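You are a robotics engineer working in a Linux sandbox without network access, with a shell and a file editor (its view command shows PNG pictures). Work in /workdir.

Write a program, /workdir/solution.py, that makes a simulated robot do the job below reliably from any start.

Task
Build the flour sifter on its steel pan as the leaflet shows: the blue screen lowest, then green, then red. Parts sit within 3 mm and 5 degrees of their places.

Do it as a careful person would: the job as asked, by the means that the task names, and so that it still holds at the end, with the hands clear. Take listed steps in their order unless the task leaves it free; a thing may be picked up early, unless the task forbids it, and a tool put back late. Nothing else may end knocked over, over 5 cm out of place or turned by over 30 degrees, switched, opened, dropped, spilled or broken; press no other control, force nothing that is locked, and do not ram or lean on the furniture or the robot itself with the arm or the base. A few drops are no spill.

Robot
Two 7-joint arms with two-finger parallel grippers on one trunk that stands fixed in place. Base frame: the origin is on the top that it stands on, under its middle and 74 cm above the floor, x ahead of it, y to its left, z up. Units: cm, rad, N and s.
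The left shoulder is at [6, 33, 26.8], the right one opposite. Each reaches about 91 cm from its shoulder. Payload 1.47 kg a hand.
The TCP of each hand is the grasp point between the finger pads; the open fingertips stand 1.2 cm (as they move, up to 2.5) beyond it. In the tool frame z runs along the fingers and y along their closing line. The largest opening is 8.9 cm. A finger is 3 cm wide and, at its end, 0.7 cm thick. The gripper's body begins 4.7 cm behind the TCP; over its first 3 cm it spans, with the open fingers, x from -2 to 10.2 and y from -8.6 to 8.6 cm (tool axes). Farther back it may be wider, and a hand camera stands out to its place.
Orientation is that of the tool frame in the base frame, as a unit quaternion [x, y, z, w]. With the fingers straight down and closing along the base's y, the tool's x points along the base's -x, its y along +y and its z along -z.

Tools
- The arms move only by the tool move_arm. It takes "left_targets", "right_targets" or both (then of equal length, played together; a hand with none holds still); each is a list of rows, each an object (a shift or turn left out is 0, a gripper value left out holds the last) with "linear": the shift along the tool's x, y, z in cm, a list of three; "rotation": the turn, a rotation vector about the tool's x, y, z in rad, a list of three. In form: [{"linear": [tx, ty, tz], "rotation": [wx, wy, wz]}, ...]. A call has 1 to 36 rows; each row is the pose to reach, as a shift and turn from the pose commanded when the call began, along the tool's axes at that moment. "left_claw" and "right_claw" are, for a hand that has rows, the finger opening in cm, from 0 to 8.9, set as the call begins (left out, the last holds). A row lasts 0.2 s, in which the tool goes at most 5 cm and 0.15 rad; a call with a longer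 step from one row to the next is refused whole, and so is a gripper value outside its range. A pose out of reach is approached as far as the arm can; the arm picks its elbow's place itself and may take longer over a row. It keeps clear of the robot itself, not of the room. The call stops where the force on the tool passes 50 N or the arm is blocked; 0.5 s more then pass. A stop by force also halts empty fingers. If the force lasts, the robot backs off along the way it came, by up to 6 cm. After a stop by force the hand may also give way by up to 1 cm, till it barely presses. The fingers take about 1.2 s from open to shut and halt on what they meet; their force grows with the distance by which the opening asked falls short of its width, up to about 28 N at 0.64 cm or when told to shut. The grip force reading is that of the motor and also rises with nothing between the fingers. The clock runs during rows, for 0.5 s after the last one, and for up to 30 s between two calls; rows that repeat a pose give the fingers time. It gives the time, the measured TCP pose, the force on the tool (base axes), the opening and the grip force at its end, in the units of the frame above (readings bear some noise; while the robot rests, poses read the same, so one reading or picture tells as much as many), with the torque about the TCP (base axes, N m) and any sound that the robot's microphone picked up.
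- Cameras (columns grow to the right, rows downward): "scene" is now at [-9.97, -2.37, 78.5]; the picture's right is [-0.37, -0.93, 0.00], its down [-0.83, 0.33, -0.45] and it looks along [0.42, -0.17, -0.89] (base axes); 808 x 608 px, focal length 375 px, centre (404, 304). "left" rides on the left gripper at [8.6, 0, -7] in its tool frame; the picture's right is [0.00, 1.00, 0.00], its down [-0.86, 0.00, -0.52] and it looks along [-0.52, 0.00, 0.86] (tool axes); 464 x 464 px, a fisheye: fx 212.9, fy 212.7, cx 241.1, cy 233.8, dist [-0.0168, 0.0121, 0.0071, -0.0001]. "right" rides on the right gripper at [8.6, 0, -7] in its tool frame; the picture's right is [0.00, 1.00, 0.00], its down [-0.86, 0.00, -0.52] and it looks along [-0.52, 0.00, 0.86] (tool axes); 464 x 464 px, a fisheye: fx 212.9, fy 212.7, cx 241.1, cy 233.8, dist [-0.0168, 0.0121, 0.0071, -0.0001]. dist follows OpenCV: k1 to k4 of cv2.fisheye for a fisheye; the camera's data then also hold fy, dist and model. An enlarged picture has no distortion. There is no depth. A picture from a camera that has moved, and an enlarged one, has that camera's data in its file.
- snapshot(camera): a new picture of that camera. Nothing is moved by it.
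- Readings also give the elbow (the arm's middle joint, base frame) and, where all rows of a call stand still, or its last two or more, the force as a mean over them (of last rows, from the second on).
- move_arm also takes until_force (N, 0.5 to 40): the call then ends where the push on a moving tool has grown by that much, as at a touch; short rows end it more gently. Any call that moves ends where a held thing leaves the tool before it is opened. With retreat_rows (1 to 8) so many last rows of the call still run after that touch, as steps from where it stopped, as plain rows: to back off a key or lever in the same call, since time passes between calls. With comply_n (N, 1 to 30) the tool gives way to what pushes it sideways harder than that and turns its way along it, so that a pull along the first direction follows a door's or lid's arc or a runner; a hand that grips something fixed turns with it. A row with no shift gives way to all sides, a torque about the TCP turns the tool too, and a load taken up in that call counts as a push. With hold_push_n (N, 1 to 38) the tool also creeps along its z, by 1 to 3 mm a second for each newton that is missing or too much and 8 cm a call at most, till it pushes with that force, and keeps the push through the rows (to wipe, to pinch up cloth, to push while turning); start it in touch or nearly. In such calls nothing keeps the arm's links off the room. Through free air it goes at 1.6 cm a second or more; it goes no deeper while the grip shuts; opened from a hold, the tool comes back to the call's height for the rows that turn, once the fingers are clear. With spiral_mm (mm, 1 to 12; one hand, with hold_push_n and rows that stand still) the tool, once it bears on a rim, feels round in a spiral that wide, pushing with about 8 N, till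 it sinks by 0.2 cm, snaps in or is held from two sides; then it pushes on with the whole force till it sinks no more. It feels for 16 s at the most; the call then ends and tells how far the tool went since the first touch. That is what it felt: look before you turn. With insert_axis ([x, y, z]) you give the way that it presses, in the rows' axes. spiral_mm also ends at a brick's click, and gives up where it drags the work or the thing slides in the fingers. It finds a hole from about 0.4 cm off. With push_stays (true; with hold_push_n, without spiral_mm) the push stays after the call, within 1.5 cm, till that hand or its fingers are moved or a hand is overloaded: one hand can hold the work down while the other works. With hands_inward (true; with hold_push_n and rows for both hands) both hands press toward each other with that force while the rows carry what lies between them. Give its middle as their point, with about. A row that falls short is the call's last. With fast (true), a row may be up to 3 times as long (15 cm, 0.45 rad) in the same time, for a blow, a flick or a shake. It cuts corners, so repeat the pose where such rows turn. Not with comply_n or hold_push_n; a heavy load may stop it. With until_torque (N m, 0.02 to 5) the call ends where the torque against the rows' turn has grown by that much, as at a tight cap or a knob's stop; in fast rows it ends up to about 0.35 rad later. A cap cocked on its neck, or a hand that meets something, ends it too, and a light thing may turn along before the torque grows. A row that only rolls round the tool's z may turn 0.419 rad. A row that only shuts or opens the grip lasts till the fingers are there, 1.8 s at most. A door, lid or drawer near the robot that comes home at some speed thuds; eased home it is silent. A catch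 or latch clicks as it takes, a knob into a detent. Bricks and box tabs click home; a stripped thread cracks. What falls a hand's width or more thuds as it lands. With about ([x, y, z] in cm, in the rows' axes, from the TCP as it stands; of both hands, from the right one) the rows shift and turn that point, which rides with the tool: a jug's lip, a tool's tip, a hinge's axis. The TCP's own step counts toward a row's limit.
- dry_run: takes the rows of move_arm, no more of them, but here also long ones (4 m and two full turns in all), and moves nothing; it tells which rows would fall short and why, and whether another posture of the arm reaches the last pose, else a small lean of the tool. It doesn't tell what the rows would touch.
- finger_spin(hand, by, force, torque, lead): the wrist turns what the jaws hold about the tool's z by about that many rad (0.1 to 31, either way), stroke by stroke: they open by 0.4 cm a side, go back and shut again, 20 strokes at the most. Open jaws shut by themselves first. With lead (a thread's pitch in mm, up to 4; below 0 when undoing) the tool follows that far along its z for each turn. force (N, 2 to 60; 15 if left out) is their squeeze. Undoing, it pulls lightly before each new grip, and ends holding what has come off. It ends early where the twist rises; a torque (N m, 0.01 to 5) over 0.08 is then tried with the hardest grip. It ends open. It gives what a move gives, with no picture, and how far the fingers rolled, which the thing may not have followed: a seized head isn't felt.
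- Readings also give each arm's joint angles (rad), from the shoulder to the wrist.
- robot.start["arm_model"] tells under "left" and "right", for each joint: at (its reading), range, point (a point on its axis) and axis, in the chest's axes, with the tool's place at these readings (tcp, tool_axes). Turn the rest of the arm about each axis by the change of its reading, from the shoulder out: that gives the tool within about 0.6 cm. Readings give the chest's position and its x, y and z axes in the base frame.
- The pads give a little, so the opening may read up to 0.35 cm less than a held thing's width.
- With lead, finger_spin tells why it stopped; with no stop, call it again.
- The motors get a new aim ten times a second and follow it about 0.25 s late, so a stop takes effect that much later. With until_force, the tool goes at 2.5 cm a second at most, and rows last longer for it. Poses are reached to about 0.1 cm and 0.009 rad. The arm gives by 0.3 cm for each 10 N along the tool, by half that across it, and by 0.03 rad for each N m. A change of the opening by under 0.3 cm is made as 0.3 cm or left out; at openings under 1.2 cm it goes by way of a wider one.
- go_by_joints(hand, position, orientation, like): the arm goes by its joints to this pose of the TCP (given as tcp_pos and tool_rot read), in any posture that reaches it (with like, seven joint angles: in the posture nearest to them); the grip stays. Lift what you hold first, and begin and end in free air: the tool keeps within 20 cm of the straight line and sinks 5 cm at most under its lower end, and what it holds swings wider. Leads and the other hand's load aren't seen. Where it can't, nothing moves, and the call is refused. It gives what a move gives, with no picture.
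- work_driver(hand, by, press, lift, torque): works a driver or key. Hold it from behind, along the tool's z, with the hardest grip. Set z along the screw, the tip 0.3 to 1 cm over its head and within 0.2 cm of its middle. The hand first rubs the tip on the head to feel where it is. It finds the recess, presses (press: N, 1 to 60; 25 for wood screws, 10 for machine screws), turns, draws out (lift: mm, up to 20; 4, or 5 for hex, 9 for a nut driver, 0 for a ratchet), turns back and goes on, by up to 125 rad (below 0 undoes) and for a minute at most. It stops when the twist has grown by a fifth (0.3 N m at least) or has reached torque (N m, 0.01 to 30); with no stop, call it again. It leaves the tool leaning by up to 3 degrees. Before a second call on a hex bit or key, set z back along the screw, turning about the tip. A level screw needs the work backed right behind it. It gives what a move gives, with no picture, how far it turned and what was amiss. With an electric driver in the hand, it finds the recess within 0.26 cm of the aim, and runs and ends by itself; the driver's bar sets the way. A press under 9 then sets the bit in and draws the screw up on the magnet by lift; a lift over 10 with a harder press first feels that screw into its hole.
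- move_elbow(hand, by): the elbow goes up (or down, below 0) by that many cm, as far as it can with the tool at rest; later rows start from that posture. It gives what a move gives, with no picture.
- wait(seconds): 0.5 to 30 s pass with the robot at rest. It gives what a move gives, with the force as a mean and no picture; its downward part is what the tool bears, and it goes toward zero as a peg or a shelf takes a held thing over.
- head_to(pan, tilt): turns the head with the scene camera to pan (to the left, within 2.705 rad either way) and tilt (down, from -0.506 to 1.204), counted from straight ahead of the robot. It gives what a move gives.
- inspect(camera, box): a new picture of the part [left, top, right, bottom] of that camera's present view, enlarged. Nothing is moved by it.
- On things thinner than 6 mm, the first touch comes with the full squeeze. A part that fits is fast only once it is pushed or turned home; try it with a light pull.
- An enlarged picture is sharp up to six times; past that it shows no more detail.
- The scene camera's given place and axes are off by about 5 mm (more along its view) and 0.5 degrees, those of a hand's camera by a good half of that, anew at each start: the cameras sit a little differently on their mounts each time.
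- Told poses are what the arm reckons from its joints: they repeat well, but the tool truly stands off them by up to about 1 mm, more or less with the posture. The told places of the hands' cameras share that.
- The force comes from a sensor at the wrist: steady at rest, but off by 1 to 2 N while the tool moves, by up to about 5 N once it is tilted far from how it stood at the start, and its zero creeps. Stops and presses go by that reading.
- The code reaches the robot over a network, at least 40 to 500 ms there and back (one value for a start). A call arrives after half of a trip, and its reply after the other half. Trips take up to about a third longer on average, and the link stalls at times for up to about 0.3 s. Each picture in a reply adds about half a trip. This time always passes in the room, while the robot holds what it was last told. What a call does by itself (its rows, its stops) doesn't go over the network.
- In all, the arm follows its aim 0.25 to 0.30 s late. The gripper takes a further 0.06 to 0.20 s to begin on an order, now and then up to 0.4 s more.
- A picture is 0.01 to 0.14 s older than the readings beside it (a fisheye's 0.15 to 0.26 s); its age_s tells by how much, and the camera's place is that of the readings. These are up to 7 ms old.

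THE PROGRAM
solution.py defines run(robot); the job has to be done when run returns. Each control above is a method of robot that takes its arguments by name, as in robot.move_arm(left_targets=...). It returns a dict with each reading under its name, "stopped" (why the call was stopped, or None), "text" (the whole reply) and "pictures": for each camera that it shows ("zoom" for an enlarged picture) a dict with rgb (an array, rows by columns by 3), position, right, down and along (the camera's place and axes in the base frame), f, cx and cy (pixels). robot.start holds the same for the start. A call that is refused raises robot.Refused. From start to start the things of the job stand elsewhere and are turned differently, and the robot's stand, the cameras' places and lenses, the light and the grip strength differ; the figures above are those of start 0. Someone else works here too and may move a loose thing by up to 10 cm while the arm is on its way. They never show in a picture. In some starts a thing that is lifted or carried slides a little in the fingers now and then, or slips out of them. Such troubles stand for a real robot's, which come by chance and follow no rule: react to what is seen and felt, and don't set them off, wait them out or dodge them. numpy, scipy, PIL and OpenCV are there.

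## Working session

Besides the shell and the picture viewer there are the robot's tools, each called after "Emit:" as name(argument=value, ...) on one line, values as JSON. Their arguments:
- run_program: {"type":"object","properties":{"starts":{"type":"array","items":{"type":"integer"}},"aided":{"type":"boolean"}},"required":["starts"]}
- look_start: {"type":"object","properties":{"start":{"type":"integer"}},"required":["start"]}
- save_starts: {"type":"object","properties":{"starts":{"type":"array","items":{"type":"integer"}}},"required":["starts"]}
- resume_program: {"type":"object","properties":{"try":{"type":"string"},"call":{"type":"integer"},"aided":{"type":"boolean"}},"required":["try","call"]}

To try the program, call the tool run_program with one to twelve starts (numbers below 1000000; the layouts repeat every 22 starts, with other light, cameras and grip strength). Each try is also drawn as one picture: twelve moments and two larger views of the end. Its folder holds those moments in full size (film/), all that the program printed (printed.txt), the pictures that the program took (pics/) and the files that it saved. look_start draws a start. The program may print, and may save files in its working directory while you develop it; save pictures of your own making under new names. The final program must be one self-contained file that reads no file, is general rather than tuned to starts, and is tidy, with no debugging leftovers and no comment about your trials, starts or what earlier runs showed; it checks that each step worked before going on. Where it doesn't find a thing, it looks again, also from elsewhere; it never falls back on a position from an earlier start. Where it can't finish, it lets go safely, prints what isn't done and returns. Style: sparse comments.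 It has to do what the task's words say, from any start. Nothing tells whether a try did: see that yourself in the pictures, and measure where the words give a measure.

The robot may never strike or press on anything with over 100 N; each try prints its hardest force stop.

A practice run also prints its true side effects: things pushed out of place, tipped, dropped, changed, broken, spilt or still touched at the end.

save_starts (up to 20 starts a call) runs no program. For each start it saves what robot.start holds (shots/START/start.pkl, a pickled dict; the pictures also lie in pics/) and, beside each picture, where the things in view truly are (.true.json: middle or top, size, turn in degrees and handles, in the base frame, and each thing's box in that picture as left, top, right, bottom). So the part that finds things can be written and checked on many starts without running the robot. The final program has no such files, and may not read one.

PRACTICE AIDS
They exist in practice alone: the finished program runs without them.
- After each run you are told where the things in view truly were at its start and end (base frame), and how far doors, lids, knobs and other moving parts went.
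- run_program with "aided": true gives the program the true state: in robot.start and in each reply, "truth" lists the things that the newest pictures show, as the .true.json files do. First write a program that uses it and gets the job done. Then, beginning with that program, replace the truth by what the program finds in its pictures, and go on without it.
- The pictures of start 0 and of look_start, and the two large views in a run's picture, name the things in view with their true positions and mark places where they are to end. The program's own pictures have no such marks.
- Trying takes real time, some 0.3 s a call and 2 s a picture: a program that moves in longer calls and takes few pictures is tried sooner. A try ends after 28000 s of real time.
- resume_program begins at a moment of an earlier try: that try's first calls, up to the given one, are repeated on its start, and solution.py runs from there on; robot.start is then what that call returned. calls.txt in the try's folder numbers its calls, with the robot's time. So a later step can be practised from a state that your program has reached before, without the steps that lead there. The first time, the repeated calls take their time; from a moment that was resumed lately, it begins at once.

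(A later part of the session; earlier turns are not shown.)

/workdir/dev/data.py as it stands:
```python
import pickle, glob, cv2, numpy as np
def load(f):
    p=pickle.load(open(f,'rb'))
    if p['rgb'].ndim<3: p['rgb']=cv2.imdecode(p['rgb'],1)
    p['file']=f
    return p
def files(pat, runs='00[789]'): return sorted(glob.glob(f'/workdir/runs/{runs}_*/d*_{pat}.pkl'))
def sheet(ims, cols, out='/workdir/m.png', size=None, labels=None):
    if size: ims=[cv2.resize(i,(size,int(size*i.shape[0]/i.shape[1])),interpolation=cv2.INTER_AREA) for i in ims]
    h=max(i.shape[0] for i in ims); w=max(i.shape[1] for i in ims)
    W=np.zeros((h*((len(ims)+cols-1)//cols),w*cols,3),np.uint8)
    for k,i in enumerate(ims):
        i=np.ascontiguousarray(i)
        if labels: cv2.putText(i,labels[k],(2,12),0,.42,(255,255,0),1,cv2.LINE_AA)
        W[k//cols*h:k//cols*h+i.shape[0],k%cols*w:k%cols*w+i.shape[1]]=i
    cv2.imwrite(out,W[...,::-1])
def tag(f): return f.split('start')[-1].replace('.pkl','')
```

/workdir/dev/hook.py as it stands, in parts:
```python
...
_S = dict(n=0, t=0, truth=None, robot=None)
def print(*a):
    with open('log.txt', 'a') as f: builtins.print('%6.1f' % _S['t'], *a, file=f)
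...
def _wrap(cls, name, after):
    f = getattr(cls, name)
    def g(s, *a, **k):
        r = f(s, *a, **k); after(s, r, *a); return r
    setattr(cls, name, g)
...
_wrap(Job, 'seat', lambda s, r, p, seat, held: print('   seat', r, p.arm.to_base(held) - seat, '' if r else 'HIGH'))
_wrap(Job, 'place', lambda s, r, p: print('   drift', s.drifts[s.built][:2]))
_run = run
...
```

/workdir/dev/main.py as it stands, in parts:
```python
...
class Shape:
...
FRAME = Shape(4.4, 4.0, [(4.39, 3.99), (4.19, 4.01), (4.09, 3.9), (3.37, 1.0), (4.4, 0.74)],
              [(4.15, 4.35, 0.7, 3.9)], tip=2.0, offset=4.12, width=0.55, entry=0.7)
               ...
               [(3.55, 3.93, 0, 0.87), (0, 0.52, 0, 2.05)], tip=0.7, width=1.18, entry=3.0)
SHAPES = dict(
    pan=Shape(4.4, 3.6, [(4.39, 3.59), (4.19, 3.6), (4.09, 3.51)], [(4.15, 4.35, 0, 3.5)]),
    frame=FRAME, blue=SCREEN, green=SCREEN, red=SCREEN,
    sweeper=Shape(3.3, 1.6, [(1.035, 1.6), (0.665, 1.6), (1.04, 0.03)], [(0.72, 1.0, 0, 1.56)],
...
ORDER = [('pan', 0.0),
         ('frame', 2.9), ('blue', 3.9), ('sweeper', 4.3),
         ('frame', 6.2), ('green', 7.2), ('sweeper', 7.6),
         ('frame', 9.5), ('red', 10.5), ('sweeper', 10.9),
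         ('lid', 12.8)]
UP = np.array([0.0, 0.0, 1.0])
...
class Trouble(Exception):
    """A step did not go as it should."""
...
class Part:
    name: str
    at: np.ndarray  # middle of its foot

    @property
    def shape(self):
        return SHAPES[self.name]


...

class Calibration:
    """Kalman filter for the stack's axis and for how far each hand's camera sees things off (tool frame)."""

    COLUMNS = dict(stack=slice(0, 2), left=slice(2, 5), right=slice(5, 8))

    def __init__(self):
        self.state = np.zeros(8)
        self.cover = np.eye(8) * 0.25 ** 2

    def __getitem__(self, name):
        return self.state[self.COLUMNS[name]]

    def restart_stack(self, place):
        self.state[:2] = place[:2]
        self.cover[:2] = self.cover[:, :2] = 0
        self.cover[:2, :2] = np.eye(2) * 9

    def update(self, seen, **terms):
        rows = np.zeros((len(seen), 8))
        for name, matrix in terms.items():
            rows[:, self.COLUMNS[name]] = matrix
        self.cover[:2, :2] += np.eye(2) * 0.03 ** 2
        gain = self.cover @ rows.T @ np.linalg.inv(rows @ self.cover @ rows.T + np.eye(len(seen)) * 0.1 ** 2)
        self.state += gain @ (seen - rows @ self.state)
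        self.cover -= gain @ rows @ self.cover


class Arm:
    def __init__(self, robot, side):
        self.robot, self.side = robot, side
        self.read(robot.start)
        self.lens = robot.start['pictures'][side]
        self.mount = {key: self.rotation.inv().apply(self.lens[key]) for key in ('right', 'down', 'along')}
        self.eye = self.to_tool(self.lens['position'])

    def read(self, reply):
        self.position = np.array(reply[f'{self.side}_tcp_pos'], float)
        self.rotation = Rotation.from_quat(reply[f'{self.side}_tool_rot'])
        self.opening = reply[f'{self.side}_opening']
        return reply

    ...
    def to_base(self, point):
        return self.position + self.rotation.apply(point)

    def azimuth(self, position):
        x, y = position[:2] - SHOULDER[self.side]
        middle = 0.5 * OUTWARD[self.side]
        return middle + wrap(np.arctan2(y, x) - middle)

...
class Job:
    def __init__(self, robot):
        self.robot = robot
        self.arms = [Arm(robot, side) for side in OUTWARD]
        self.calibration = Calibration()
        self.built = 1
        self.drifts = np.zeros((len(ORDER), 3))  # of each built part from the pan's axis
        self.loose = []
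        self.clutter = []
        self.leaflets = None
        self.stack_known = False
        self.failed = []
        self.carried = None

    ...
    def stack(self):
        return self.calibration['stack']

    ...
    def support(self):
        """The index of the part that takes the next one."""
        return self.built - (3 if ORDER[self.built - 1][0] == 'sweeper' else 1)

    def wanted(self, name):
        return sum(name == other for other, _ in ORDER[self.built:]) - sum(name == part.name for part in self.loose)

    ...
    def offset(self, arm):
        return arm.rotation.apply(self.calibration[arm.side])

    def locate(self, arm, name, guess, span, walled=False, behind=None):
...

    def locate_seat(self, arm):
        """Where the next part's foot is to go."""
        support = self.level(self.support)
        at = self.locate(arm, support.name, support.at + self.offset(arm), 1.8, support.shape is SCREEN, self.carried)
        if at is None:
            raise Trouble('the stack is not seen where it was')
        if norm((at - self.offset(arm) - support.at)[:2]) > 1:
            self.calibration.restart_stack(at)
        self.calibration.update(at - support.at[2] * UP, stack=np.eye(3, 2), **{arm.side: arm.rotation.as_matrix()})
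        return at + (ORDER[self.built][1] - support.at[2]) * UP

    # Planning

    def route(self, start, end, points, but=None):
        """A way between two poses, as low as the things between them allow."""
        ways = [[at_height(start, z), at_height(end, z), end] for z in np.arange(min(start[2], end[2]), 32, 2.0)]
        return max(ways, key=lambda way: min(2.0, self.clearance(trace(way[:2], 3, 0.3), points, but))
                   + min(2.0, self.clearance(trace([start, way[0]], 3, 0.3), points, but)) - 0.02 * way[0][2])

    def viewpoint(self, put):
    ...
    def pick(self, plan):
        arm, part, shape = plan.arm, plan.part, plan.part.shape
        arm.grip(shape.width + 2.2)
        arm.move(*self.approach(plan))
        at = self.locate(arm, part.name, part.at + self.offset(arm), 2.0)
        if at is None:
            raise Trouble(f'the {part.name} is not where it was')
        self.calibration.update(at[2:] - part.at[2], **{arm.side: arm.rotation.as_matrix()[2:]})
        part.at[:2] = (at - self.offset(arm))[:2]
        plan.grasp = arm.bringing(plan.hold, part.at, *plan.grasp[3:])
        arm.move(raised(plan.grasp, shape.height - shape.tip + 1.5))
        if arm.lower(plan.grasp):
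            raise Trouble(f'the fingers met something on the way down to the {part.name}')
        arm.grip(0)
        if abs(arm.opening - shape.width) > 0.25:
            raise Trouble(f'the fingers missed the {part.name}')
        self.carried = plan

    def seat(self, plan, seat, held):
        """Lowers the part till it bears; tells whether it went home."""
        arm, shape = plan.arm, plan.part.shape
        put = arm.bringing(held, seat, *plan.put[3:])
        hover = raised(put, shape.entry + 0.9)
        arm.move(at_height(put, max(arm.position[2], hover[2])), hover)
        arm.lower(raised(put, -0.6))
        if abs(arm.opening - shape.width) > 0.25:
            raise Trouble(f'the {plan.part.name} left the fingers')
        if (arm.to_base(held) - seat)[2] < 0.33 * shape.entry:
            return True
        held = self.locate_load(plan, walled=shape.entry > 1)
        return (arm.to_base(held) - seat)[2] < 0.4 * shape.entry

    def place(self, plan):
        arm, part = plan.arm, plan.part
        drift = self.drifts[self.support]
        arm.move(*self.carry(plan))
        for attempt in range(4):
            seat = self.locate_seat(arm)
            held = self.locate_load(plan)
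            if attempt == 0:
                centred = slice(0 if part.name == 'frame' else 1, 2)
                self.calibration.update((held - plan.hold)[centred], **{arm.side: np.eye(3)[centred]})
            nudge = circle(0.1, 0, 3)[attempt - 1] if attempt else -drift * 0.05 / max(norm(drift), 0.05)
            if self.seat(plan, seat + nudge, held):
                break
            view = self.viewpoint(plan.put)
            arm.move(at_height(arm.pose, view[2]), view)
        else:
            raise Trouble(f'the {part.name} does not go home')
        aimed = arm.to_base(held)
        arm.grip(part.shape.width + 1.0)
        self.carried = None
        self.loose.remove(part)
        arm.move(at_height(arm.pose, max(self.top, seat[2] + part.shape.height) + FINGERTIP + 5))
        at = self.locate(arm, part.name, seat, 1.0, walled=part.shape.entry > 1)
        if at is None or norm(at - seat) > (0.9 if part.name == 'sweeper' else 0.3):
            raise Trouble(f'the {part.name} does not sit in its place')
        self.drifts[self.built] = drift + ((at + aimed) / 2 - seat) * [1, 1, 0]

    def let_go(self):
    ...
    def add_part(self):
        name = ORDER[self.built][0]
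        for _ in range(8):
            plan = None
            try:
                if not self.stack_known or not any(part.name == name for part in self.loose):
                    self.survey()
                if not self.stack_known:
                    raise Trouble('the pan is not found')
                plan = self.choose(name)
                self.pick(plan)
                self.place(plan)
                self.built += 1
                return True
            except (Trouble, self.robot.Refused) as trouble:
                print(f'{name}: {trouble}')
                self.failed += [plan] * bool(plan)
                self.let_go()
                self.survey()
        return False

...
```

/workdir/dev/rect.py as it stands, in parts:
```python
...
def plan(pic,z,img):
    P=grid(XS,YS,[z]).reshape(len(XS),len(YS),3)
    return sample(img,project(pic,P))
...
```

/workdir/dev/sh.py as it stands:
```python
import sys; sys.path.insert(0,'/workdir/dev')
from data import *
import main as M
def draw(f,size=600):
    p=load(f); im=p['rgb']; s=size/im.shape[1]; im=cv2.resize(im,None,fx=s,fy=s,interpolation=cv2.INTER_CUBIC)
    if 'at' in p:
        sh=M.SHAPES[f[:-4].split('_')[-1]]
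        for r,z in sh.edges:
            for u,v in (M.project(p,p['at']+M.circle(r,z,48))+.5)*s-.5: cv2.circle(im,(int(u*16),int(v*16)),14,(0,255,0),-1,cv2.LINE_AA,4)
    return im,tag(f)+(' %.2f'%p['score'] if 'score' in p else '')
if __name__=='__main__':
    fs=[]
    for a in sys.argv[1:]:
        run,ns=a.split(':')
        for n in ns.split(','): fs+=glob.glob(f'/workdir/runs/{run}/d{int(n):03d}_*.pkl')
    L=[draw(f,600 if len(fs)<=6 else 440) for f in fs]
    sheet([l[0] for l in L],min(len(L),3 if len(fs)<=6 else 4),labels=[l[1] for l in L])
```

```bash
cd /workdir/dev && cat > acc.py <<'E'
import sys,re
from data import *
np.set_printoptions(precision=3,suppress=True,linewidth=200)
NM=dict(pan='pan',frame='frame',blue='screen',sweeper='sweeper',lid='lid')
def foot(t):
    c=np.array(t['centre'],float); c[2]=t['foot_top_z'][0]
    if t['name']=='sweeper':
        y=np.radians(t['yaw']); c[:2]-=.81*np.array([np.cos(y),np.sin(y)])
    return c
R=[]
for run in sorted(glob.glob('/workdir/runs/'+sys.argv[1]+'*')):
    side=None; seq={}
    L=open(run+'/log.txt').read().split('\n'); k=0
    for l in L:
        m=re.search(r'== (\d+) (\w+) (\w+)',l)
        if m: lev=int(m[1]); side=m[3]; k=0
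        m=re.search(r'fit (\d+) (\w+)',l)
        if m:
            if k<4: seq[int(m[1])]=(side,lev,['look','stack','held','after'][k])
            k+=1
    for n,(side,lev,st) in seq.items():
        f=glob.glob(f'{run}/d{n:03d}_*')[0]; p=load(f); k=f[:-4].split('_')[-1]
        c=[foot(t) for t in p['truth'] if NM[k] in t['name'].split()[-1] and 'centre' in t]
        if not c or p['score']<.4: continue
        t=min(c,key=lambda c:np.linalg.norm(c-p['at'])); e=p['at']-t
        if np.abs(e).max()>1: continue
        b=-p['along'][:2]; 
        r=p['right'][:2]/np.linalg.norm(p['right'][:2]); 
        R.append(dict(run=run,side=side,lev=lev,st=st,k=k,e=e,eye=p['position'],t=t,right=p['right'],along=p['along']))
pickle.dump(R,open('acc.pkl','wb'))
for st in ('look','stack','held','after'):
    for k in NM:
        e=[]
        for r in R:
            if r['st']==st and r['k']==k:
                same=[q['e'] for q in R if q['run']==r['run'] and q['side']==r['side'] and q['lev']==r['lev'] and q['st']=='stack']
                if same: e.append(r['e']-same[0])
        if e: e=np.array(e); print(st,k,len(e),e.mean(0),e.std(0))
E
python acc.py 013; sed -n '/== 4 frame/,/== 5/p' ../runs/013_start63/log.txt | cut -c1-420;  sed -n '/== 7 frame/,/== 8/p' ../runs/013_start57/log.txt | cut -c1-420
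```

```text
look frame 25 [-0.002 -0.021  0.002] [0.084 0.111 0.025]
look blue 24 [ 0.025 -0.013  0.003] [0.086 0.073 0.03 ]
look sweeper 24 [-0.027 -0.027  0.034] [0.125 0.136 0.036]
look lid 7 [-0.009  0.011  0.042] [0.027 0.032 0.026]
stack pan 8 [0. 0. 0.] [0. 0. 0.]
stack frame 47 [0. 0. 0.] [0. 0. 0.]
stack blue 24 [0. 0. 0.] [0. 0. 0.]
held frame 24 [-0.014 -0.006  0.026] [0.042 0.048 0.043]
held blue 24 [-0.011 -0.002  0.004] [0.049 0.043 0.034]
held sweeper 24 [-0.049 -0.007  0.02 ] [0.076 0.07  0.035]
held lid 7 [-0.019 -0.027  0.029] [0.032 0.029 0.034]
after frame 24 [-0.02  -0.017 -0.007] [0.044 0.038 0.028]
after blue 24 [0.007 0.022 0.01 ] [0.053 0.046 0.027]
after sweeper 24 [ 0.03  -0.005  0.11 ] [0.081 0.1   0.037]
after lid 7 [-0.002 -0.005  0.008] [0.036 0.049 0.02 ]
 108.6 == 4 frame left grasp [15.83 17.14  4.5  -1.05  0.  ] put [25.16 -2.32 10.7  -1.05  0.  ] clear 5.7 cal [28.73 -0.26  0.04 -0.05 -0.13 -0.13  0.08  0.35]
 114.6    fit 14 frame [19.24 18.37  0.14] d [-0.22 -0.82  0.01] score 0.64
 117.1    NOTE move_arm None ["left hand out of reach, approached as far as the arm can: row 2 (row 2: the arm would meet the robot's body; short by 0.5 cm and 0.0 rad)"]
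 118.3 frame: the fingers missed the frame
 130.5   view 15 stack [28.73 -0.26] green[30. 12.] red[ 35. -25.] lid[43. -4.] sweeper[ 16. -21.] frame[25. 31.] frame[19. 19.] sweeper[43. 12.] missing []
 130.5   leaflets (np.float64(48.80000000000005), [array([-18.6,  23.8])]) clutter [[36.0, 44.0, 4.0]]
 137.0 == 4 frame left grasp [25.4  34.72  4.5   0.    0.  ] put [31.64  2.65 10.7  -0.79  0.  ] clear 3.1 cal [28.73 -0.26  0.04 -0.05 -0.13 -0.13  0.08  0.35]
 142.1    fit 16 frame [25.27 29.84  0.15] d [-0.16 -0.81  0.02] score 0.69
 151.3    fit 17 frame [28.82 -0.24  3.02] d [ 0.04  0.02 -0.02] score 0.55
 151.3    fit 18 frame [24.96  3.6   8.86] d [ 0.02 -0.01 -0.01] score 0.68
 151.3    held [ 0.02 -0.01  0.01] o 0.56
 155.4    seat True [-0.01 -0.01  0.04] 
 157.8    fit 19 frame [28.72 -0.27  6.33] d [-0.1  -0.04  0.01] score 0.72
 157.8    drift [-0.03 -0.01]
 161.9 == 5 green left grasp [30.2  12.2   3.2  -0.79  0.  ] put [28.73 -0.25 10.4  -0.79  0.  ] clear 2.5 cal [28.73 -0.25  0.05 -0.05 -0.13 -0.14  0.08  0.35]
 194.5 == 7 frame left grasp [14.37 13.26  4.5  -1.05  0.  ] put [30.47  0.52 14.   -1.05  0.  ] clear 3.9 cal [26.9  -1.54 -0.41 -0.15  0.18 -0.14 -0.02 -0.21]
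 199.4    fit 26 frame [11.29 11.29 -0.18] d [ 0.56 -0.33  0.  ] score 0.67
 205.3 frame: the fingers missed the frame
 218.2   view 27 stack [26.9  -1.54] red[ 42. -33.] lid[ 39. -19.] sweeper[ 20. -27.] frame[13.  3.] missing []
 218.2   leaflets (np.float64(53.60000000000005), [array([-23.4,  19.2]), array([45.4, 63.8])]) clutter [[56.0, 55.0, 3.0], [47.0, 49.0, 2.0], [41.0, 39.0, 4.0], [37.0, 55.0, 2.0], [39.0, 61.0, 5.0]]
 223.1 == 7 frame right grasp [12.13  6.58  4.5   0.26  0.  ] put [23.34  0.52 14.    1.05  0.  ] clear 3.3 cal [26.9  -1.54 -0.41 -0.15  0.18 -0.14 -0.02 -0.21]
 229.4    fit 28 frame [13.46  2.27  0.24] d [ 0.4  -0.31  0.03] score 0.68
 238.3    fit 29 frame [26.73 -1.66  6.41] d [-0.08 -0.   -0.  ] score 0.48
 238.3    fit 30 frame [23.98 -6.32 12.56] d [0.11 0.15 0.05] score 0.57
 238.3    held [ 0.18  0.02 -0.05] o 0.55
 242.4    seat True [0.06 0.07 0.04] 
 244.8    fit 31 frame [26.7  -1.65  9.76] d [-0.03  0.01  0.04] score 0.66
 244.8    drift [0.04 0.05]
 248.2 == 8 red right grasp [ 41.8 -33.2   3.2   0.    0. ] put [26.85 -1.58 13.7   0.79  0.  ] clear 3.0 cal [26.85 -1.58 -0.41 -0.17  0.18 -0.07 -0.03 -0.21]
```

```bash
cd /workdir/dev && cat > acc2.py <<'E'
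import sys,re,glob,numpy as np
np.set_printoptions(precision=3,suppress=True,linewidth=200)
v=lambda s:np.array([float(x) for x in s.split()])
S={}
for run in sum([sorted(glob.glob('/workdir/runs/'+a+'*')) for a in sys.argv[1:]],[]):
    for l in open(run+'/log.txt'):
        m=re.search(r'== (\d+) (\w+) (\w+) grasp \[(.*?)\] put \[(.*?)\]',l)
        if m: name=m[2] if m[2] in('frame','sweeper','lid') else 'screen'; side=m[3]; put=v(m[5]); seat=None
        m=re.search(r'seat True \[(.*?)\]',l)
        if m: seat=v(m[1])
        m=re.search(r'fit \d+ \w+ \[.*?\] d \[(.*?)\]',l)
        if m and seat is not None: S.setdefault((name,side),[]).append(np.r_[seat,v(m[1])]); seat=None
for k in sorted(S): a=np.array(S[k]); print(k,len(a),a.mean(0),a.std(0),'corr',np.corrcoef(a[:,0],a[:,3])[0,1].round(2),np.corrcoef(a[:,1],a[:,4])[0,1].round(2))
E
python acc2.py 012 013; python - <<'E'
import pickle,numpy as np
np.set_printoptions(precision=3,suppress=True,linewidth=200)
R=pickle.load(open('/workdir/dev/acc.pkl','rb'))
# true offsets per joint
for k in ('frame','blue','sweeper','lid'):
    d=[]
    for r in R:
        if r['st']=='after' and r['k']==k:
            s=[q for q in R if q['run']==r['run'] and q['lev']==r['lev'] and q['st']=='stack']
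            if s: d.append((r['t']-s[-1]['t'])[:2])
    print(k,len(d),np.mean(d,0),np.std(d,0))
E
```

```text
('frame', 'left') 25 [ 0.037 -0.03   0.005  0.003 -0.024 -0.004] [0.035 0.032 0.033 0.047 0.043 0.032] corr 0.41 0.12
('frame', 'right') 23 [ 0.021  0.02   0.001  0.001  0.01  -0.006] [0.027 0.038 0.036 0.039 0.044 0.028] corr 0.64 0.64
('lid', 'left') 3 [ 0.02  -0.043 -0.007 -0.017 -0.013  0.037] [0.029 0.012 0.019 0.048 0.021 0.021] corr 0.9 -0.56
('lid', 'right') 13 [ 0.03   0.044  0.006 -0.001  0.032  0.018] [0.028 0.039 0.057 0.04  0.052 0.063] corr 0.4 -0.09
('screen', 'left') 18 [ 0.036 -0.028 -0.052  0.016 -0.023 -0.006] [0.031 0.038 0.022 0.054 0.036 0.025] corr 0.45 0.8
('screen', 'right') 30 [ 0.037  0.013 -0.046  0.021  0.026  0.009] [0.028 0.034 0.025 0.044 0.05  0.028] corr 0.43 0.36
('sweeper', 'left') 20 [ 0.026 -0.007 -0.056  0.061 -0.058  0.092] [0.032 0.026 0.044 0.055 0.05  0.048] corr 0.36 0.39
('sweeper', 'right') 28 [ 0.029  0.023 -0.078  0.063  0.095  0.126] [0.036 0.034 0.04  0.049 0.045 0.044] corr 0.48 0.27
frame 24 [0.021 0.017] [0.058 0.055]
blue 24 [ 0.012 -0.017] [0.053 0.069]
sweeper 24 [0.034 0.014] [0.077 0.082]
lid 7 [0.    0.029] [0.   0.07]
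```

```bash
cd /workdir && grep -v view runs/013_start62/log.txt | cut -c1-150 | sed 's/ cal .*//' | awk '/== [0-9]+ (frame|lid)/{p=1} /== [0-9]+ (blue|green|red|sweeper)/{p=0} p'; python - <<'E'
import pickle,numpy as np
np.set_printoptions(precision=2,suppress=True,linewidth=200)
R=pickle.load(open('/workdir/dev/acc.pkl','rb'))
for r in R:
    if r['run'].endswith('62') and r['st']!='look' : print(r['lev'],r['side'],r['st'],r['k'],r['t'],r['e'],r['eye']-r['t'])
E
```

```text
  22.1 == 1 frame right grasp [26.31 -0.51  4.5   0.79  0.  ] put [ 37.46 -20.77   7.4    0.52   0.  ] clear 5.5
  27.7    fit 2 frame [23.01  2.16  0.22] d [-0.39 -0.24  0.22] score 0.73
  36.6    fit 3 pan [ 35.25 -17.34   0.25] d [-0.15 -0.15  0.06] score 0.80
  36.6    fit 4 frame [ 30.74 -19.76   5.93] d [0.12 0.19 0.05] score 0.65
  36.6    held [ 0.2  -0.1  -0.05] o 0.53
  40.8    seat True [ 0.05  0.01 -0.05] 
  43.3    fit 5 frame [ 35.28 -17.29   3.12] d [ 0.03  0.05 -0.03] score 0.74
  43.3    drift [0.04 0.03]
  95.8 == 4 frame right grasp [  7.62 -13.93   4.5    1.31   0.  ] put [ 33.15 -13.91  10.7    0.52   0.  ] clear 4.9
 101.3    fit 14 frame [ 11.21 -14.75   0.19] d [-0.32  0.06 -0.03] score 0.64
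 111.8    fit 15 frame [ 35.28 -17.22   3.1 ] d [-0.02  0.08 -0.02] score 0.49
 111.8    fit 16 frame [ 30.46 -20.05   9.06] d [-0.07  0.03  0.02] score 0.56
 111.8    held [-0.05 -0.07 -0.02] o 0.56
 115.9    seat True [ 0.   -0.09 -0.01] 
 118.6    fit 17 frame [ 35.26 -17.33   6.36] d [-0.02 -0.11 -0.04] score 0.71
 118.6    drift [ 0.01 -0.08]
 182.1 == 7 frame left grasp [45.54 14.23  4.5  -0.52  0.  ] put [ 31.66 -19.5   14.    -1.05   0.  ] clear 4.5
 187.8    fit 26 frame [46.88 17.   -0.01] d [-0.72 -0.8  -0.01] score 0.69
 197.6    fit 27 frame [ 35.19 -17.6    6.22] d [-0.04 -0.16  0.02] score 0.47
 197.6    fit 28 frame [ 32.3  -12.9   12.28] d [-0.13 -0.06  0.06] score 0.58
 197.6    held [-0.01  0.15 -0.06] o 0.53
 201.8    seat True [ 0.08 -0.02 -0.03] 
 204.3    fit 29 frame [ 35.24 -17.57   9.46] d [ 0.05  0.03 -0.05] score 0.65
 204.3    drift [ 0.07 -0.05]
 271.3 == 10 lid right grasp [ 48.4  -19.     3.85   0.52   0.  ] put [ 35.31 -17.37  16.65   0.52   0.  ] clear 3.1
 276.7    fit 38 lid [ 48.25 -19.14   0.22] d [-0.2  -0.33  0.  ] score 0.70
 285.7    fit 39 frame [ 35.4  -17.18   9.73] d [ 0.03 -0.01  0.01] score 0.61
 285.7    fit 40 lid [ 30.54 -19.94  15.74] d [-0.02 -0.07 -0.01] score 0.71
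 285.7    held [-0.05  0.05  0.01] o 2.16
 289.9    seat True [ 0.04  0.01 -0.05] 
 292.6    fit 41 lid [ 35.37 -17.03  13.  ] d [-0.03  0.15 -0.02] score 0.73
 292.6    drift [0.06 0.05]
 300.9 The sifter is built.
 300.9 cpu 6.0
1 right stack pan [ 35.2 -17.6   0. ] [0.05 0.26 0.25] [ 4.98 -1.57 17.1 ]
1 right held frame [ 30.7 -19.9   5.7] [0.04 0.14 0.23] [ 9.48  0.71 11.38]
1 right after frame [ 35.2 -17.5   2.9] [0.08 0.21 0.22] [ 9.33  0.68 18.76]
2 right stack frame [ 35.2 -17.5   2.9] [0.1  0.22 0.21] [ 2.56  1.49 16.18]
2 right held blue [ 30.3 -20.3   8.9] [0.   0.16 0.25] [ 7.47  4.29 10.19]
2 right after blue [ 35.3 -17.5   3.9] [0.01 0.21 0.19] [ 7.39  4.25 17.45]
3 right stack blue [ 35.3 -17.5   3.9] [0.02 0.22 0.22] [ 2.42  1.54 15.21]
3 right held sweeper [ 30.4 -20.2   8.9] [0.04 0.12 0.26] [ 7.32  4.24 10.21]
3 right after sweeper [ 35.2 -17.4   4.3] [0.16 0.17 0.27] [ 7.38  4.21 17.04]
4 right stack frame [ 35.2 -17.5   2.9] [0.08 0.28 0.2 ] [ 0.6   5.14 17.43]
4 right held frame [ 30.4 -20.3   8.9] [0.06 0.25 0.16] [ 5.39  7.94 11.44]
4 right after frame [ 35.2 -17.6   6.2] [0.06 0.27 0.16] [ 5.41  7.9  18.71]
5 right stack frame [ 35.2 -17.6   6.2] [0.05 0.25 0.18] [ 2.6   1.68 16.13]
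5 right held blue [ 30.3 -20.3  12.2] [0.06 0.17 0.18] [ 7.5   4.38 10.13]
5 right after blue [ 35.2 -17.4   7.2] [0.12 0.23 0.21] [ 7.49  4.29 17.57]
6 right stack blue [ 35.2 -17.4   7.2] [0.11 0.22 0.2 ] [ 2.62  1.49 15.19]
6 right held sweeper [ 30.5  -20.24  12.2 ] [-0.04  0.2   0.18] [ 7.31  4.32 10.18]
6 right after sweeper [ 35.3  -17.44   7.6 ] [0.09 0.28 0.39] [ 7.38  4.32 17.1 ]
7 left stack frame [ 35.3 -17.5   6.2] [-0.11 -0.1   0.02] [-2.05 -4.73 17.48]
7 left held frame [ 32.4 -12.7  12.3] [-0.1  -0.2  -0.02] [ 0.85 -9.53 11.39]
7 left after frame [ 35.4 -17.4   9.5] [-0.16 -0.17 -0.04] [ 0.74 -9.47 18.46]
8 right stack frame [ 35.4 -17.4   9.5] [0.01 0.22 0.2 ] [ 2.4   1.64 16.14]
8 right held blue [ 30.2 -20.2  15.4] [0.07 0.2  0.23] [ 7.6   4.44 10.25]
8 right after blue [ 35.3 -17.4  10.5] [0.09 0.29 0.24] [ 7.59  4.46 17.48]
9 right stack blue [ 35.3 -17.4  10.5] [0.09 0.29 0.24] [ 2.61  1.45 15.09]
9 right held sweeper [ 30.58 -20.26  15.3 ] [-0.04  0.2   0.26] [ 7.33  4.32 10.29]
9 right after sweeper [ 35.38 -17.26  10.9 ] [0.08 0.23 0.36] [ 7.37  4.36 17.06]
10 right stack frame [ 35.3 -17.4   9.5] [0.1  0.22 0.23] [ 2.68  1.62 16.85]
10 right held lid [ 30.5 -20.1  15.5] [0.04 0.16 0.24] [ 7.49  4.32 10.86]
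10 right after lid [ 35.3 -17.3  12.8] [0.07 0.27 0.2 ] [ 7.46  4.3  17.73]
```

```bash
cd /workdir && sed -n '/== 10 lid/,$p' runs/013_start53/log.txt | cut -c1-200; grep -n -i "left the tool" -B6 -A2 runs/013_start53/calls.txt | cut -c1-260; grep -n "left the" runs/009*/calls.txt runs/008*/calls.txt| cut -c1-200
```

```text
 302.4 == 10 lid right grasp [47.8  -5.6   3.85  0.79  0.  ] put [35.35 -4.05 16.65  0.79  0.  ] clear 2.4 cal [35.35 -4.05 -0.06  0.04  0.34  0.16  0.   -0.45]
 307.6    fit 38 lid [46.75 -5.8   0.53] d [-1.17 -0.31  0.08] score 0.67
 315.3    NOTE move_arm stopped in row 5 (right hand): the held thing left the tool; the commanded pose is now the measured one []
 315.3 lid: right arm: stopped in row 5 (right hand): the held thing left the tool; the commanded pose is now the measured one
 327.4   view 39 stack [35.35 -4.05]  missing ['lid']
 330.5   view 40 stack [35.35 -4.05]  missing ['lid']
 333.1   view 41 stack [35.35 -4.05] lid[46. -4.] missing []
 333.1   leaflets (np.float64(55.400000000000055), [array([-24. ,  18.6]), array([45. , 63.8])]) clutter [[59.0, 55.0, 3.0], [50.0, 49.0, 2.0], [43.0, 39.0, 4.0], [41.0, 48.0, 2.0], [40.0, 54.0, 2.0],
 344.1 == 10 lid left grasp [46.4  -3.8   3.85 -0.79  0.  ] put [35.35 -4.05 16.65 -0.79  0.  ] clear 1.3 cal [35.35 -4.05 -0.06  0.04  0.34  0.16  0.   -0.46]
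 350.0    fit 42 lid [45.68 -4.55 -0.33] d [-0.65 -0.76  0.01] score 0.76
 357.5    NOTE move_arm stopped in row 4 (left hand): the held thing left the tool; the commanded pose is now the measured one []
 357.5 lid: left arm: stopped in row 4 (left hand): the held thing left the tool; the commanded pose is now the measured one
 368.6   view 43 stack [35.35 -4.05]  missing ['lid']
 372.3   view 44 stack [35.35 -4.05]  missing ['lid']
 374.9   view 45 stack [35.35 -4.05] lid[46. -4.] missing []
 374.9   leaflets (np.float64(55.400000000000055), [array([-24. ,  18.6]), array([45. , 63.8])]) clutter [[59.0, 55.0, 3.0], [50.0, 49.0, 2.0], [43.0, 39.0, 4.0], [41.0, 48.0, 2.0], [40.0, 54.0, 2.0],
 378.0 == 10 lid right grasp [46.2  -3.6   3.85 -0.79  0.  ] put [35.35 -4.05 16.65  0.79  0.  ] clear 1.1 cal [35.35 -4.05 -0.06  0.04  0.34  0.16  0.   -0.46]
 383.9    fit 46 lid [45.68 -4.47  0.5 ] d [-0.63 -0.75  0.04] score 0.75
 395.0    fit 47 frame [35.36 -3.95  9.77] d [-0.1  -0.02 -0.2 ] score 0.35
 395.0    fit 48 lid [31.53 -7.81 15.99] d [-0.01  0.    0.04] score 0.71
 395.0    held [-0.01 -0.01 -0.04] o 2.16
 399.6    seat True [0.05 0.07 0.16] 
 402.6    fit 49 lid [35.31 -3.83 13.29] d [-0.05  0.12  0.22] score 0.69
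 402.6    drift [0.   0.08]
 412.1 The sifter is built.
 412.1 cpu 9.5
```

View /workdir/runs/013_start53/film.png

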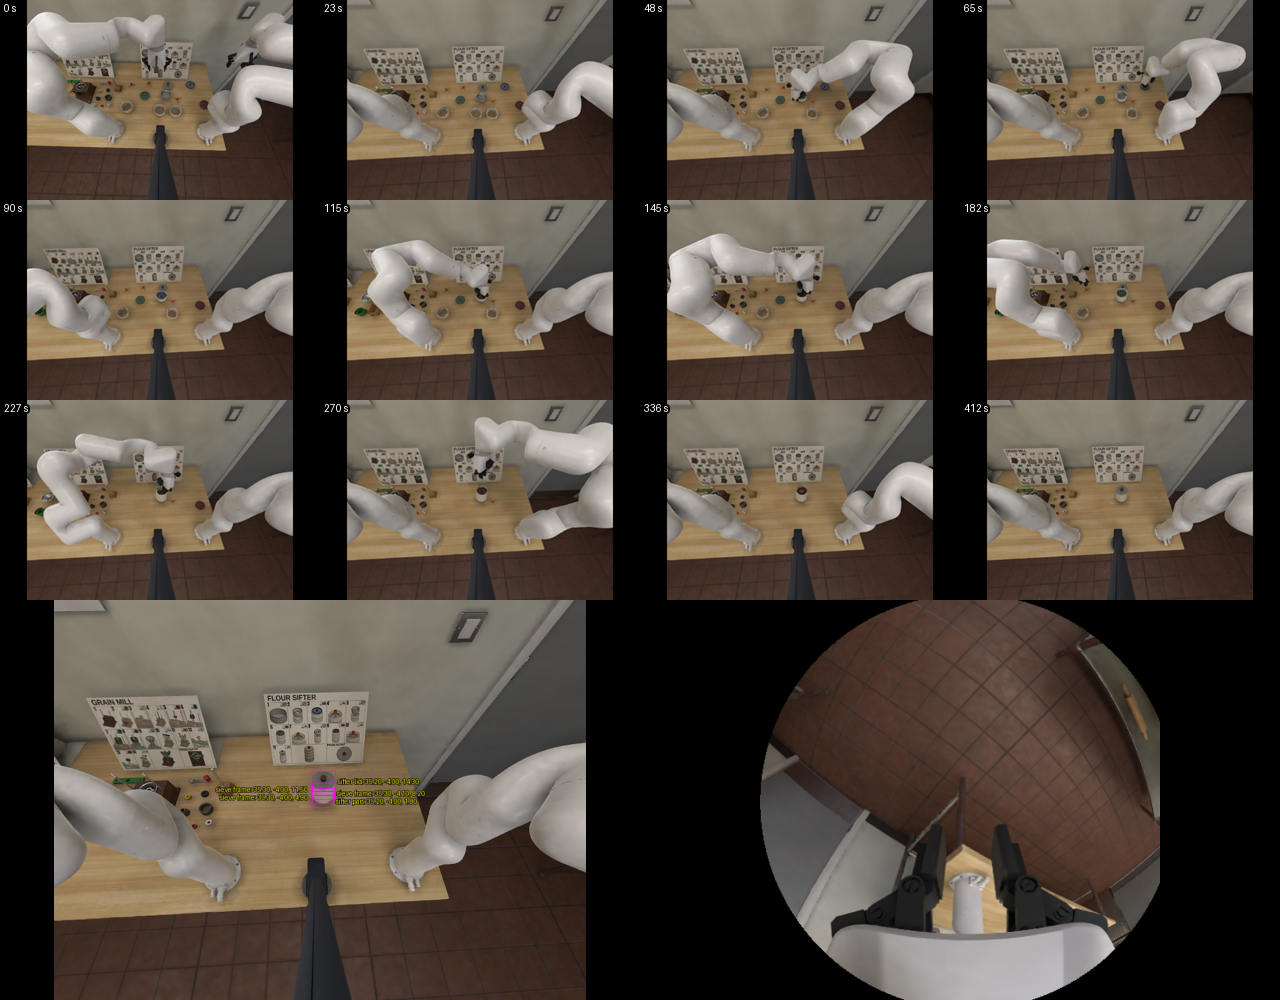

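```bash
cd /workdir && python dev/sh.py 013_start53:47,48,49 013_start62:27,39,41; cat runs/01[23]*/log.txt | grep -E "fit" | awk '{print $4, $NF}' | sort -k2 -n | head -14 | tr '\n' ';'; tail -30 runs/013_start53/calls.txt | cut -c1-200
```

```text
sweeper 0.15;frame 0.35;frame 0.41;blue 0.42;blue 0.43;blue 0.44;blue 0.45;blue 0.45;frame 0.45;frame 0.45;frame 0.45;blue 0.46;blue 0.46;blue 0.46;205 361.0 s move_arm
206 362.6 s go_by_joints
207 365.0 s go_by_joints
208 367.4 s go_by_joints
209 368.6 s head_to
210 368.8 s inspect
211 372.3 s go_by_joints
212 372.5 s snapshot
213 374.9 s go_by_joints
214 375.1 s snapshot
215 378.0 s go_by_joints
216 378.2 s dry_run
217 379.8 s move_arm
218 383.9 s move_arm
219 384.1 s inspect
220 385.7 s move_arm
221 388.5 s move_arm
222 390.0 s move_arm
223 395.0 s move_arm
224 395.2 s inspect
225 395.6 s inspect
226 397.5 s move_arm
227 399.6 s move_arm
228 401.0 s move_arm
229 402.6 s move_arm
230 402.8 s inspect
231 404.7 s move_arm
232 406.8 s go_by_joints
233 409.1 s go_by_joints
234 412.1 s go_by_joints
```

View /workdir/m.png

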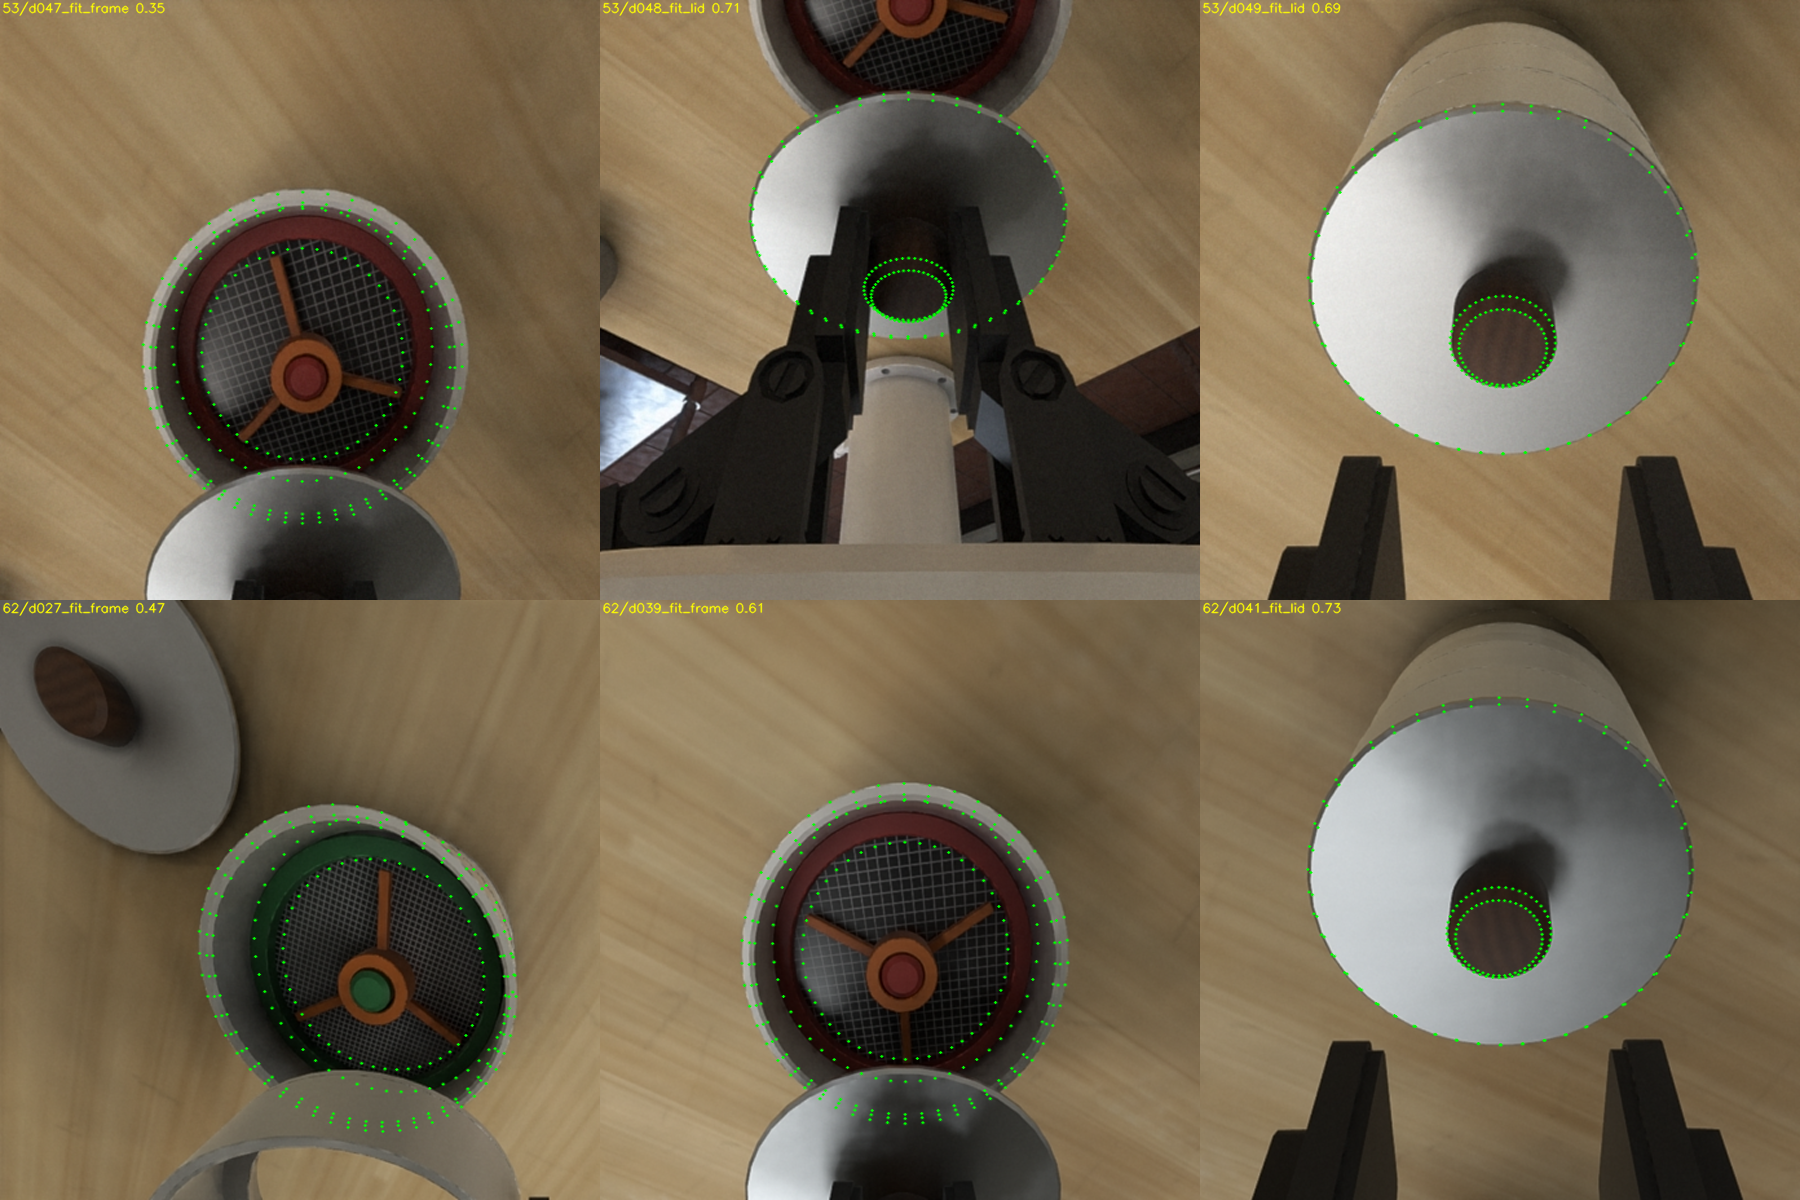

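```bash
cd /workdir/dev && cp main.py main_v1.py && python - <<'E'
s=open('main.py').read()
a=s.index('class Calibration:'); b=s.index('class Arm:')
s=s[:a]+'''class Calibration:
    """Kalman filter for the middles of the pan and of the stack's rim, and for each hand camera's error."""

    COLUMNS = dict(pan=slice(0, 2), rim=slice(2, 4), left=slice(4, 7), right=slice(7, 10))

    def __init__(self):
        self.state = np.zeros(10)
        self.cover = np.diag([0] * 4 + [0.25 ** 2] * 6)

    def __getitem__(self, name):
        return self.state[self.COLUMNS[name]]

    def stack_moved(self, place):
        self.state[:4] += np.tile(place[:2] - self['rim'], 2)
        self.cover[:4, :4] += np.tile(np.eye(2), (2, 2)) * 9

    def rim_touched(self):
        self.cover[2:4, 2:4] += np.eye(2) * 0.12 ** 2

    def update(self, seen, noise, **terms):
        rows = np.zeros((len(seen), len(self.state)))
        for name, matrix in terms.items():
            rows[:, self.COLUMNS[name]] = matrix
        gain = self.cover @ rows.T @ np.linalg.inv(rows @ self.cover @ rows.T + np.eye(len(seen)) * noise ** 2)
        self.state += gain @ (seen - rows @ self.state)
        self.cover -= gain @ rows @ self.cover


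'''+s[b:]
s=s.replace('''SHAPES = dict(
    pan=Shape(4.4, 3.6, [(4.39, 3.59), (4.19, 3.6), (4.09, 3.51)], [(4.15, 4.35, 0, 3.5)]),
    frame=FRAME,''','''PAN = Shape(4.4, 3.6, [(4.39, 3.59), (4.19, 3.6), (4.09, 3.51)], [(4.15, 4.35, 0, 3.5)])
SHAPES = dict(
    pan=PAN, frame=FRAME,''')
s=s.replace("        self.drifts = np.zeros((len(ORDER), 3))  # of each built part from the pan's axis\n","")
s=s.replace("return self.calibration['stack']","return self.calibration['rim']")
s=s.replace("restart_stack","stack_moved")
a=s.index('    @property\n    def support(self):'); b=s.index('    def wanted(')
s=s[:a]+s[b:]
a=s.index('    def locate_seat(self, arm):'); b=s.index('    # Planning')
s=s[:a]+'''    def locate_rim(self, arm):
        """The middle of the stack's rim; the pan's and the frames' look alike."""
        foot = np.r_[self.stack, self.top - PAN.height]
        at = self.locate(arm, 'pan', foot + self.offset(arm), 1.8, behind=self.carried)
        if at is None or abs((at - self.offset(arm) - foot)[2]) > 0.9:
            raise Trouble('the stack is not seen where it was')
        if norm((at - self.offset(arm) - foot)[:2]) > 1:
            self.calibration.stack_moved(at)
        self.calibration.update(at - foot[2] * UP, 0.04, rim=np.eye(3, 2), **{arm.side: arm.rotation.as_matrix()})
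        return at + PAN.height * UP

    def locate_seat(self, arm):
        """Where the next part's foot is to go, and the way from there to the pan's axis."""
        name, foot = ORDER[self.built]
        seat = self.locate_rim(arm) + (foot - self.top) * UP
        axis = seat + np.r_[self.calibration['pan'] - self.stack, 0]
        if name == 'sweeper':
            screen, screen_foot = ORDER[self.built - 1]
            at = self.locate(arm, screen, seat + (screen_foot - foot) * UP, 0.5, walled=True, behind=self.carried)
            if at is None:
                raise Trouble('the screen is not seen in the stack')
            seat = at + (foot - screen_foot) * UP
        return seat, (axis - seat) * [1, 1, 0]

'''+s[b:]
s=s.replace("self.calibration.update(at[2:] - part.at[2], **{","self.calibration.update(at[2:] - part.at[2], 0.1, **{")
s=s.replace("        drift = self.drifts[self.support]\n","")
s=s.replace("            seat = self.locate_seat(arm)\n","            seat, inward = self.locate_seat(arm)\n")
s=s.replace("(held - plan.hold)[centred], **{","(held - plan.hold)[centred], 0.2, **{")
s=s.replace("-drift * 0.05 / max(norm(drift), 0.05)","inward * 0.08 / max(norm(inward), 0.08)")
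s=s.replace("        aimed = arm.to_base(held)\n","")
s=s.replace("        self.drifts[self.built] = drift + ((at + aimed) / 2 - seat) * [1, 1, 0]\n","""        self.built += 1
        if self.built < len(ORDER):
            self.calibration.rim_touched()
            self.locate_rim(arm)
""")
s=s.replace("                self.built += 1\n                return True","                return True")
open('main.py','w').write(s)
h=open('hook.py').read()
h=h.replace("_wrap(Job, 'place', lambda s, r, p: print('   drift', s.drifts[s.built][:2]))","""def _drift(s, r, arm):
    T = _S['truth'] or []; pan = [t['centre'] for t in T if 'pan' in t['name']]; fr = [t['centre'] for t in T if 'frame' in t['name'] and abs(t['foot_top_z'][1] - s.top) < .3 and norm(t['centre'][:2] - s.stack) < 2]
    print('   drift', s.stack - s.calibration['pan'], 'true', (np.array(fr[0]) - pan[0])[:2] if pan and fr else '')
_wrap(Job, 'locate_rim', _drift)
def _err(tag):
    def f(s, r, *w):
        e = s.position - w[-1][:3]; a = s.azimuth(s.position); c, n = np.cos(a), np.sin(a)
        with open('err.txt', 'a') as o: builtins.print(tag, s.side, bool(r), e[0] * c + e[1] * n, e[1] * c - e[0] * n, e[2], file=o)
    return f
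_wrap(Arm, 'lower', _err('lower')); _wrap(Arm, 'move', _err('move'))""")
open('hook.py','w').write(h)
E
cat main.py hook.py > ../solution.py
```

```text
(no output)
```

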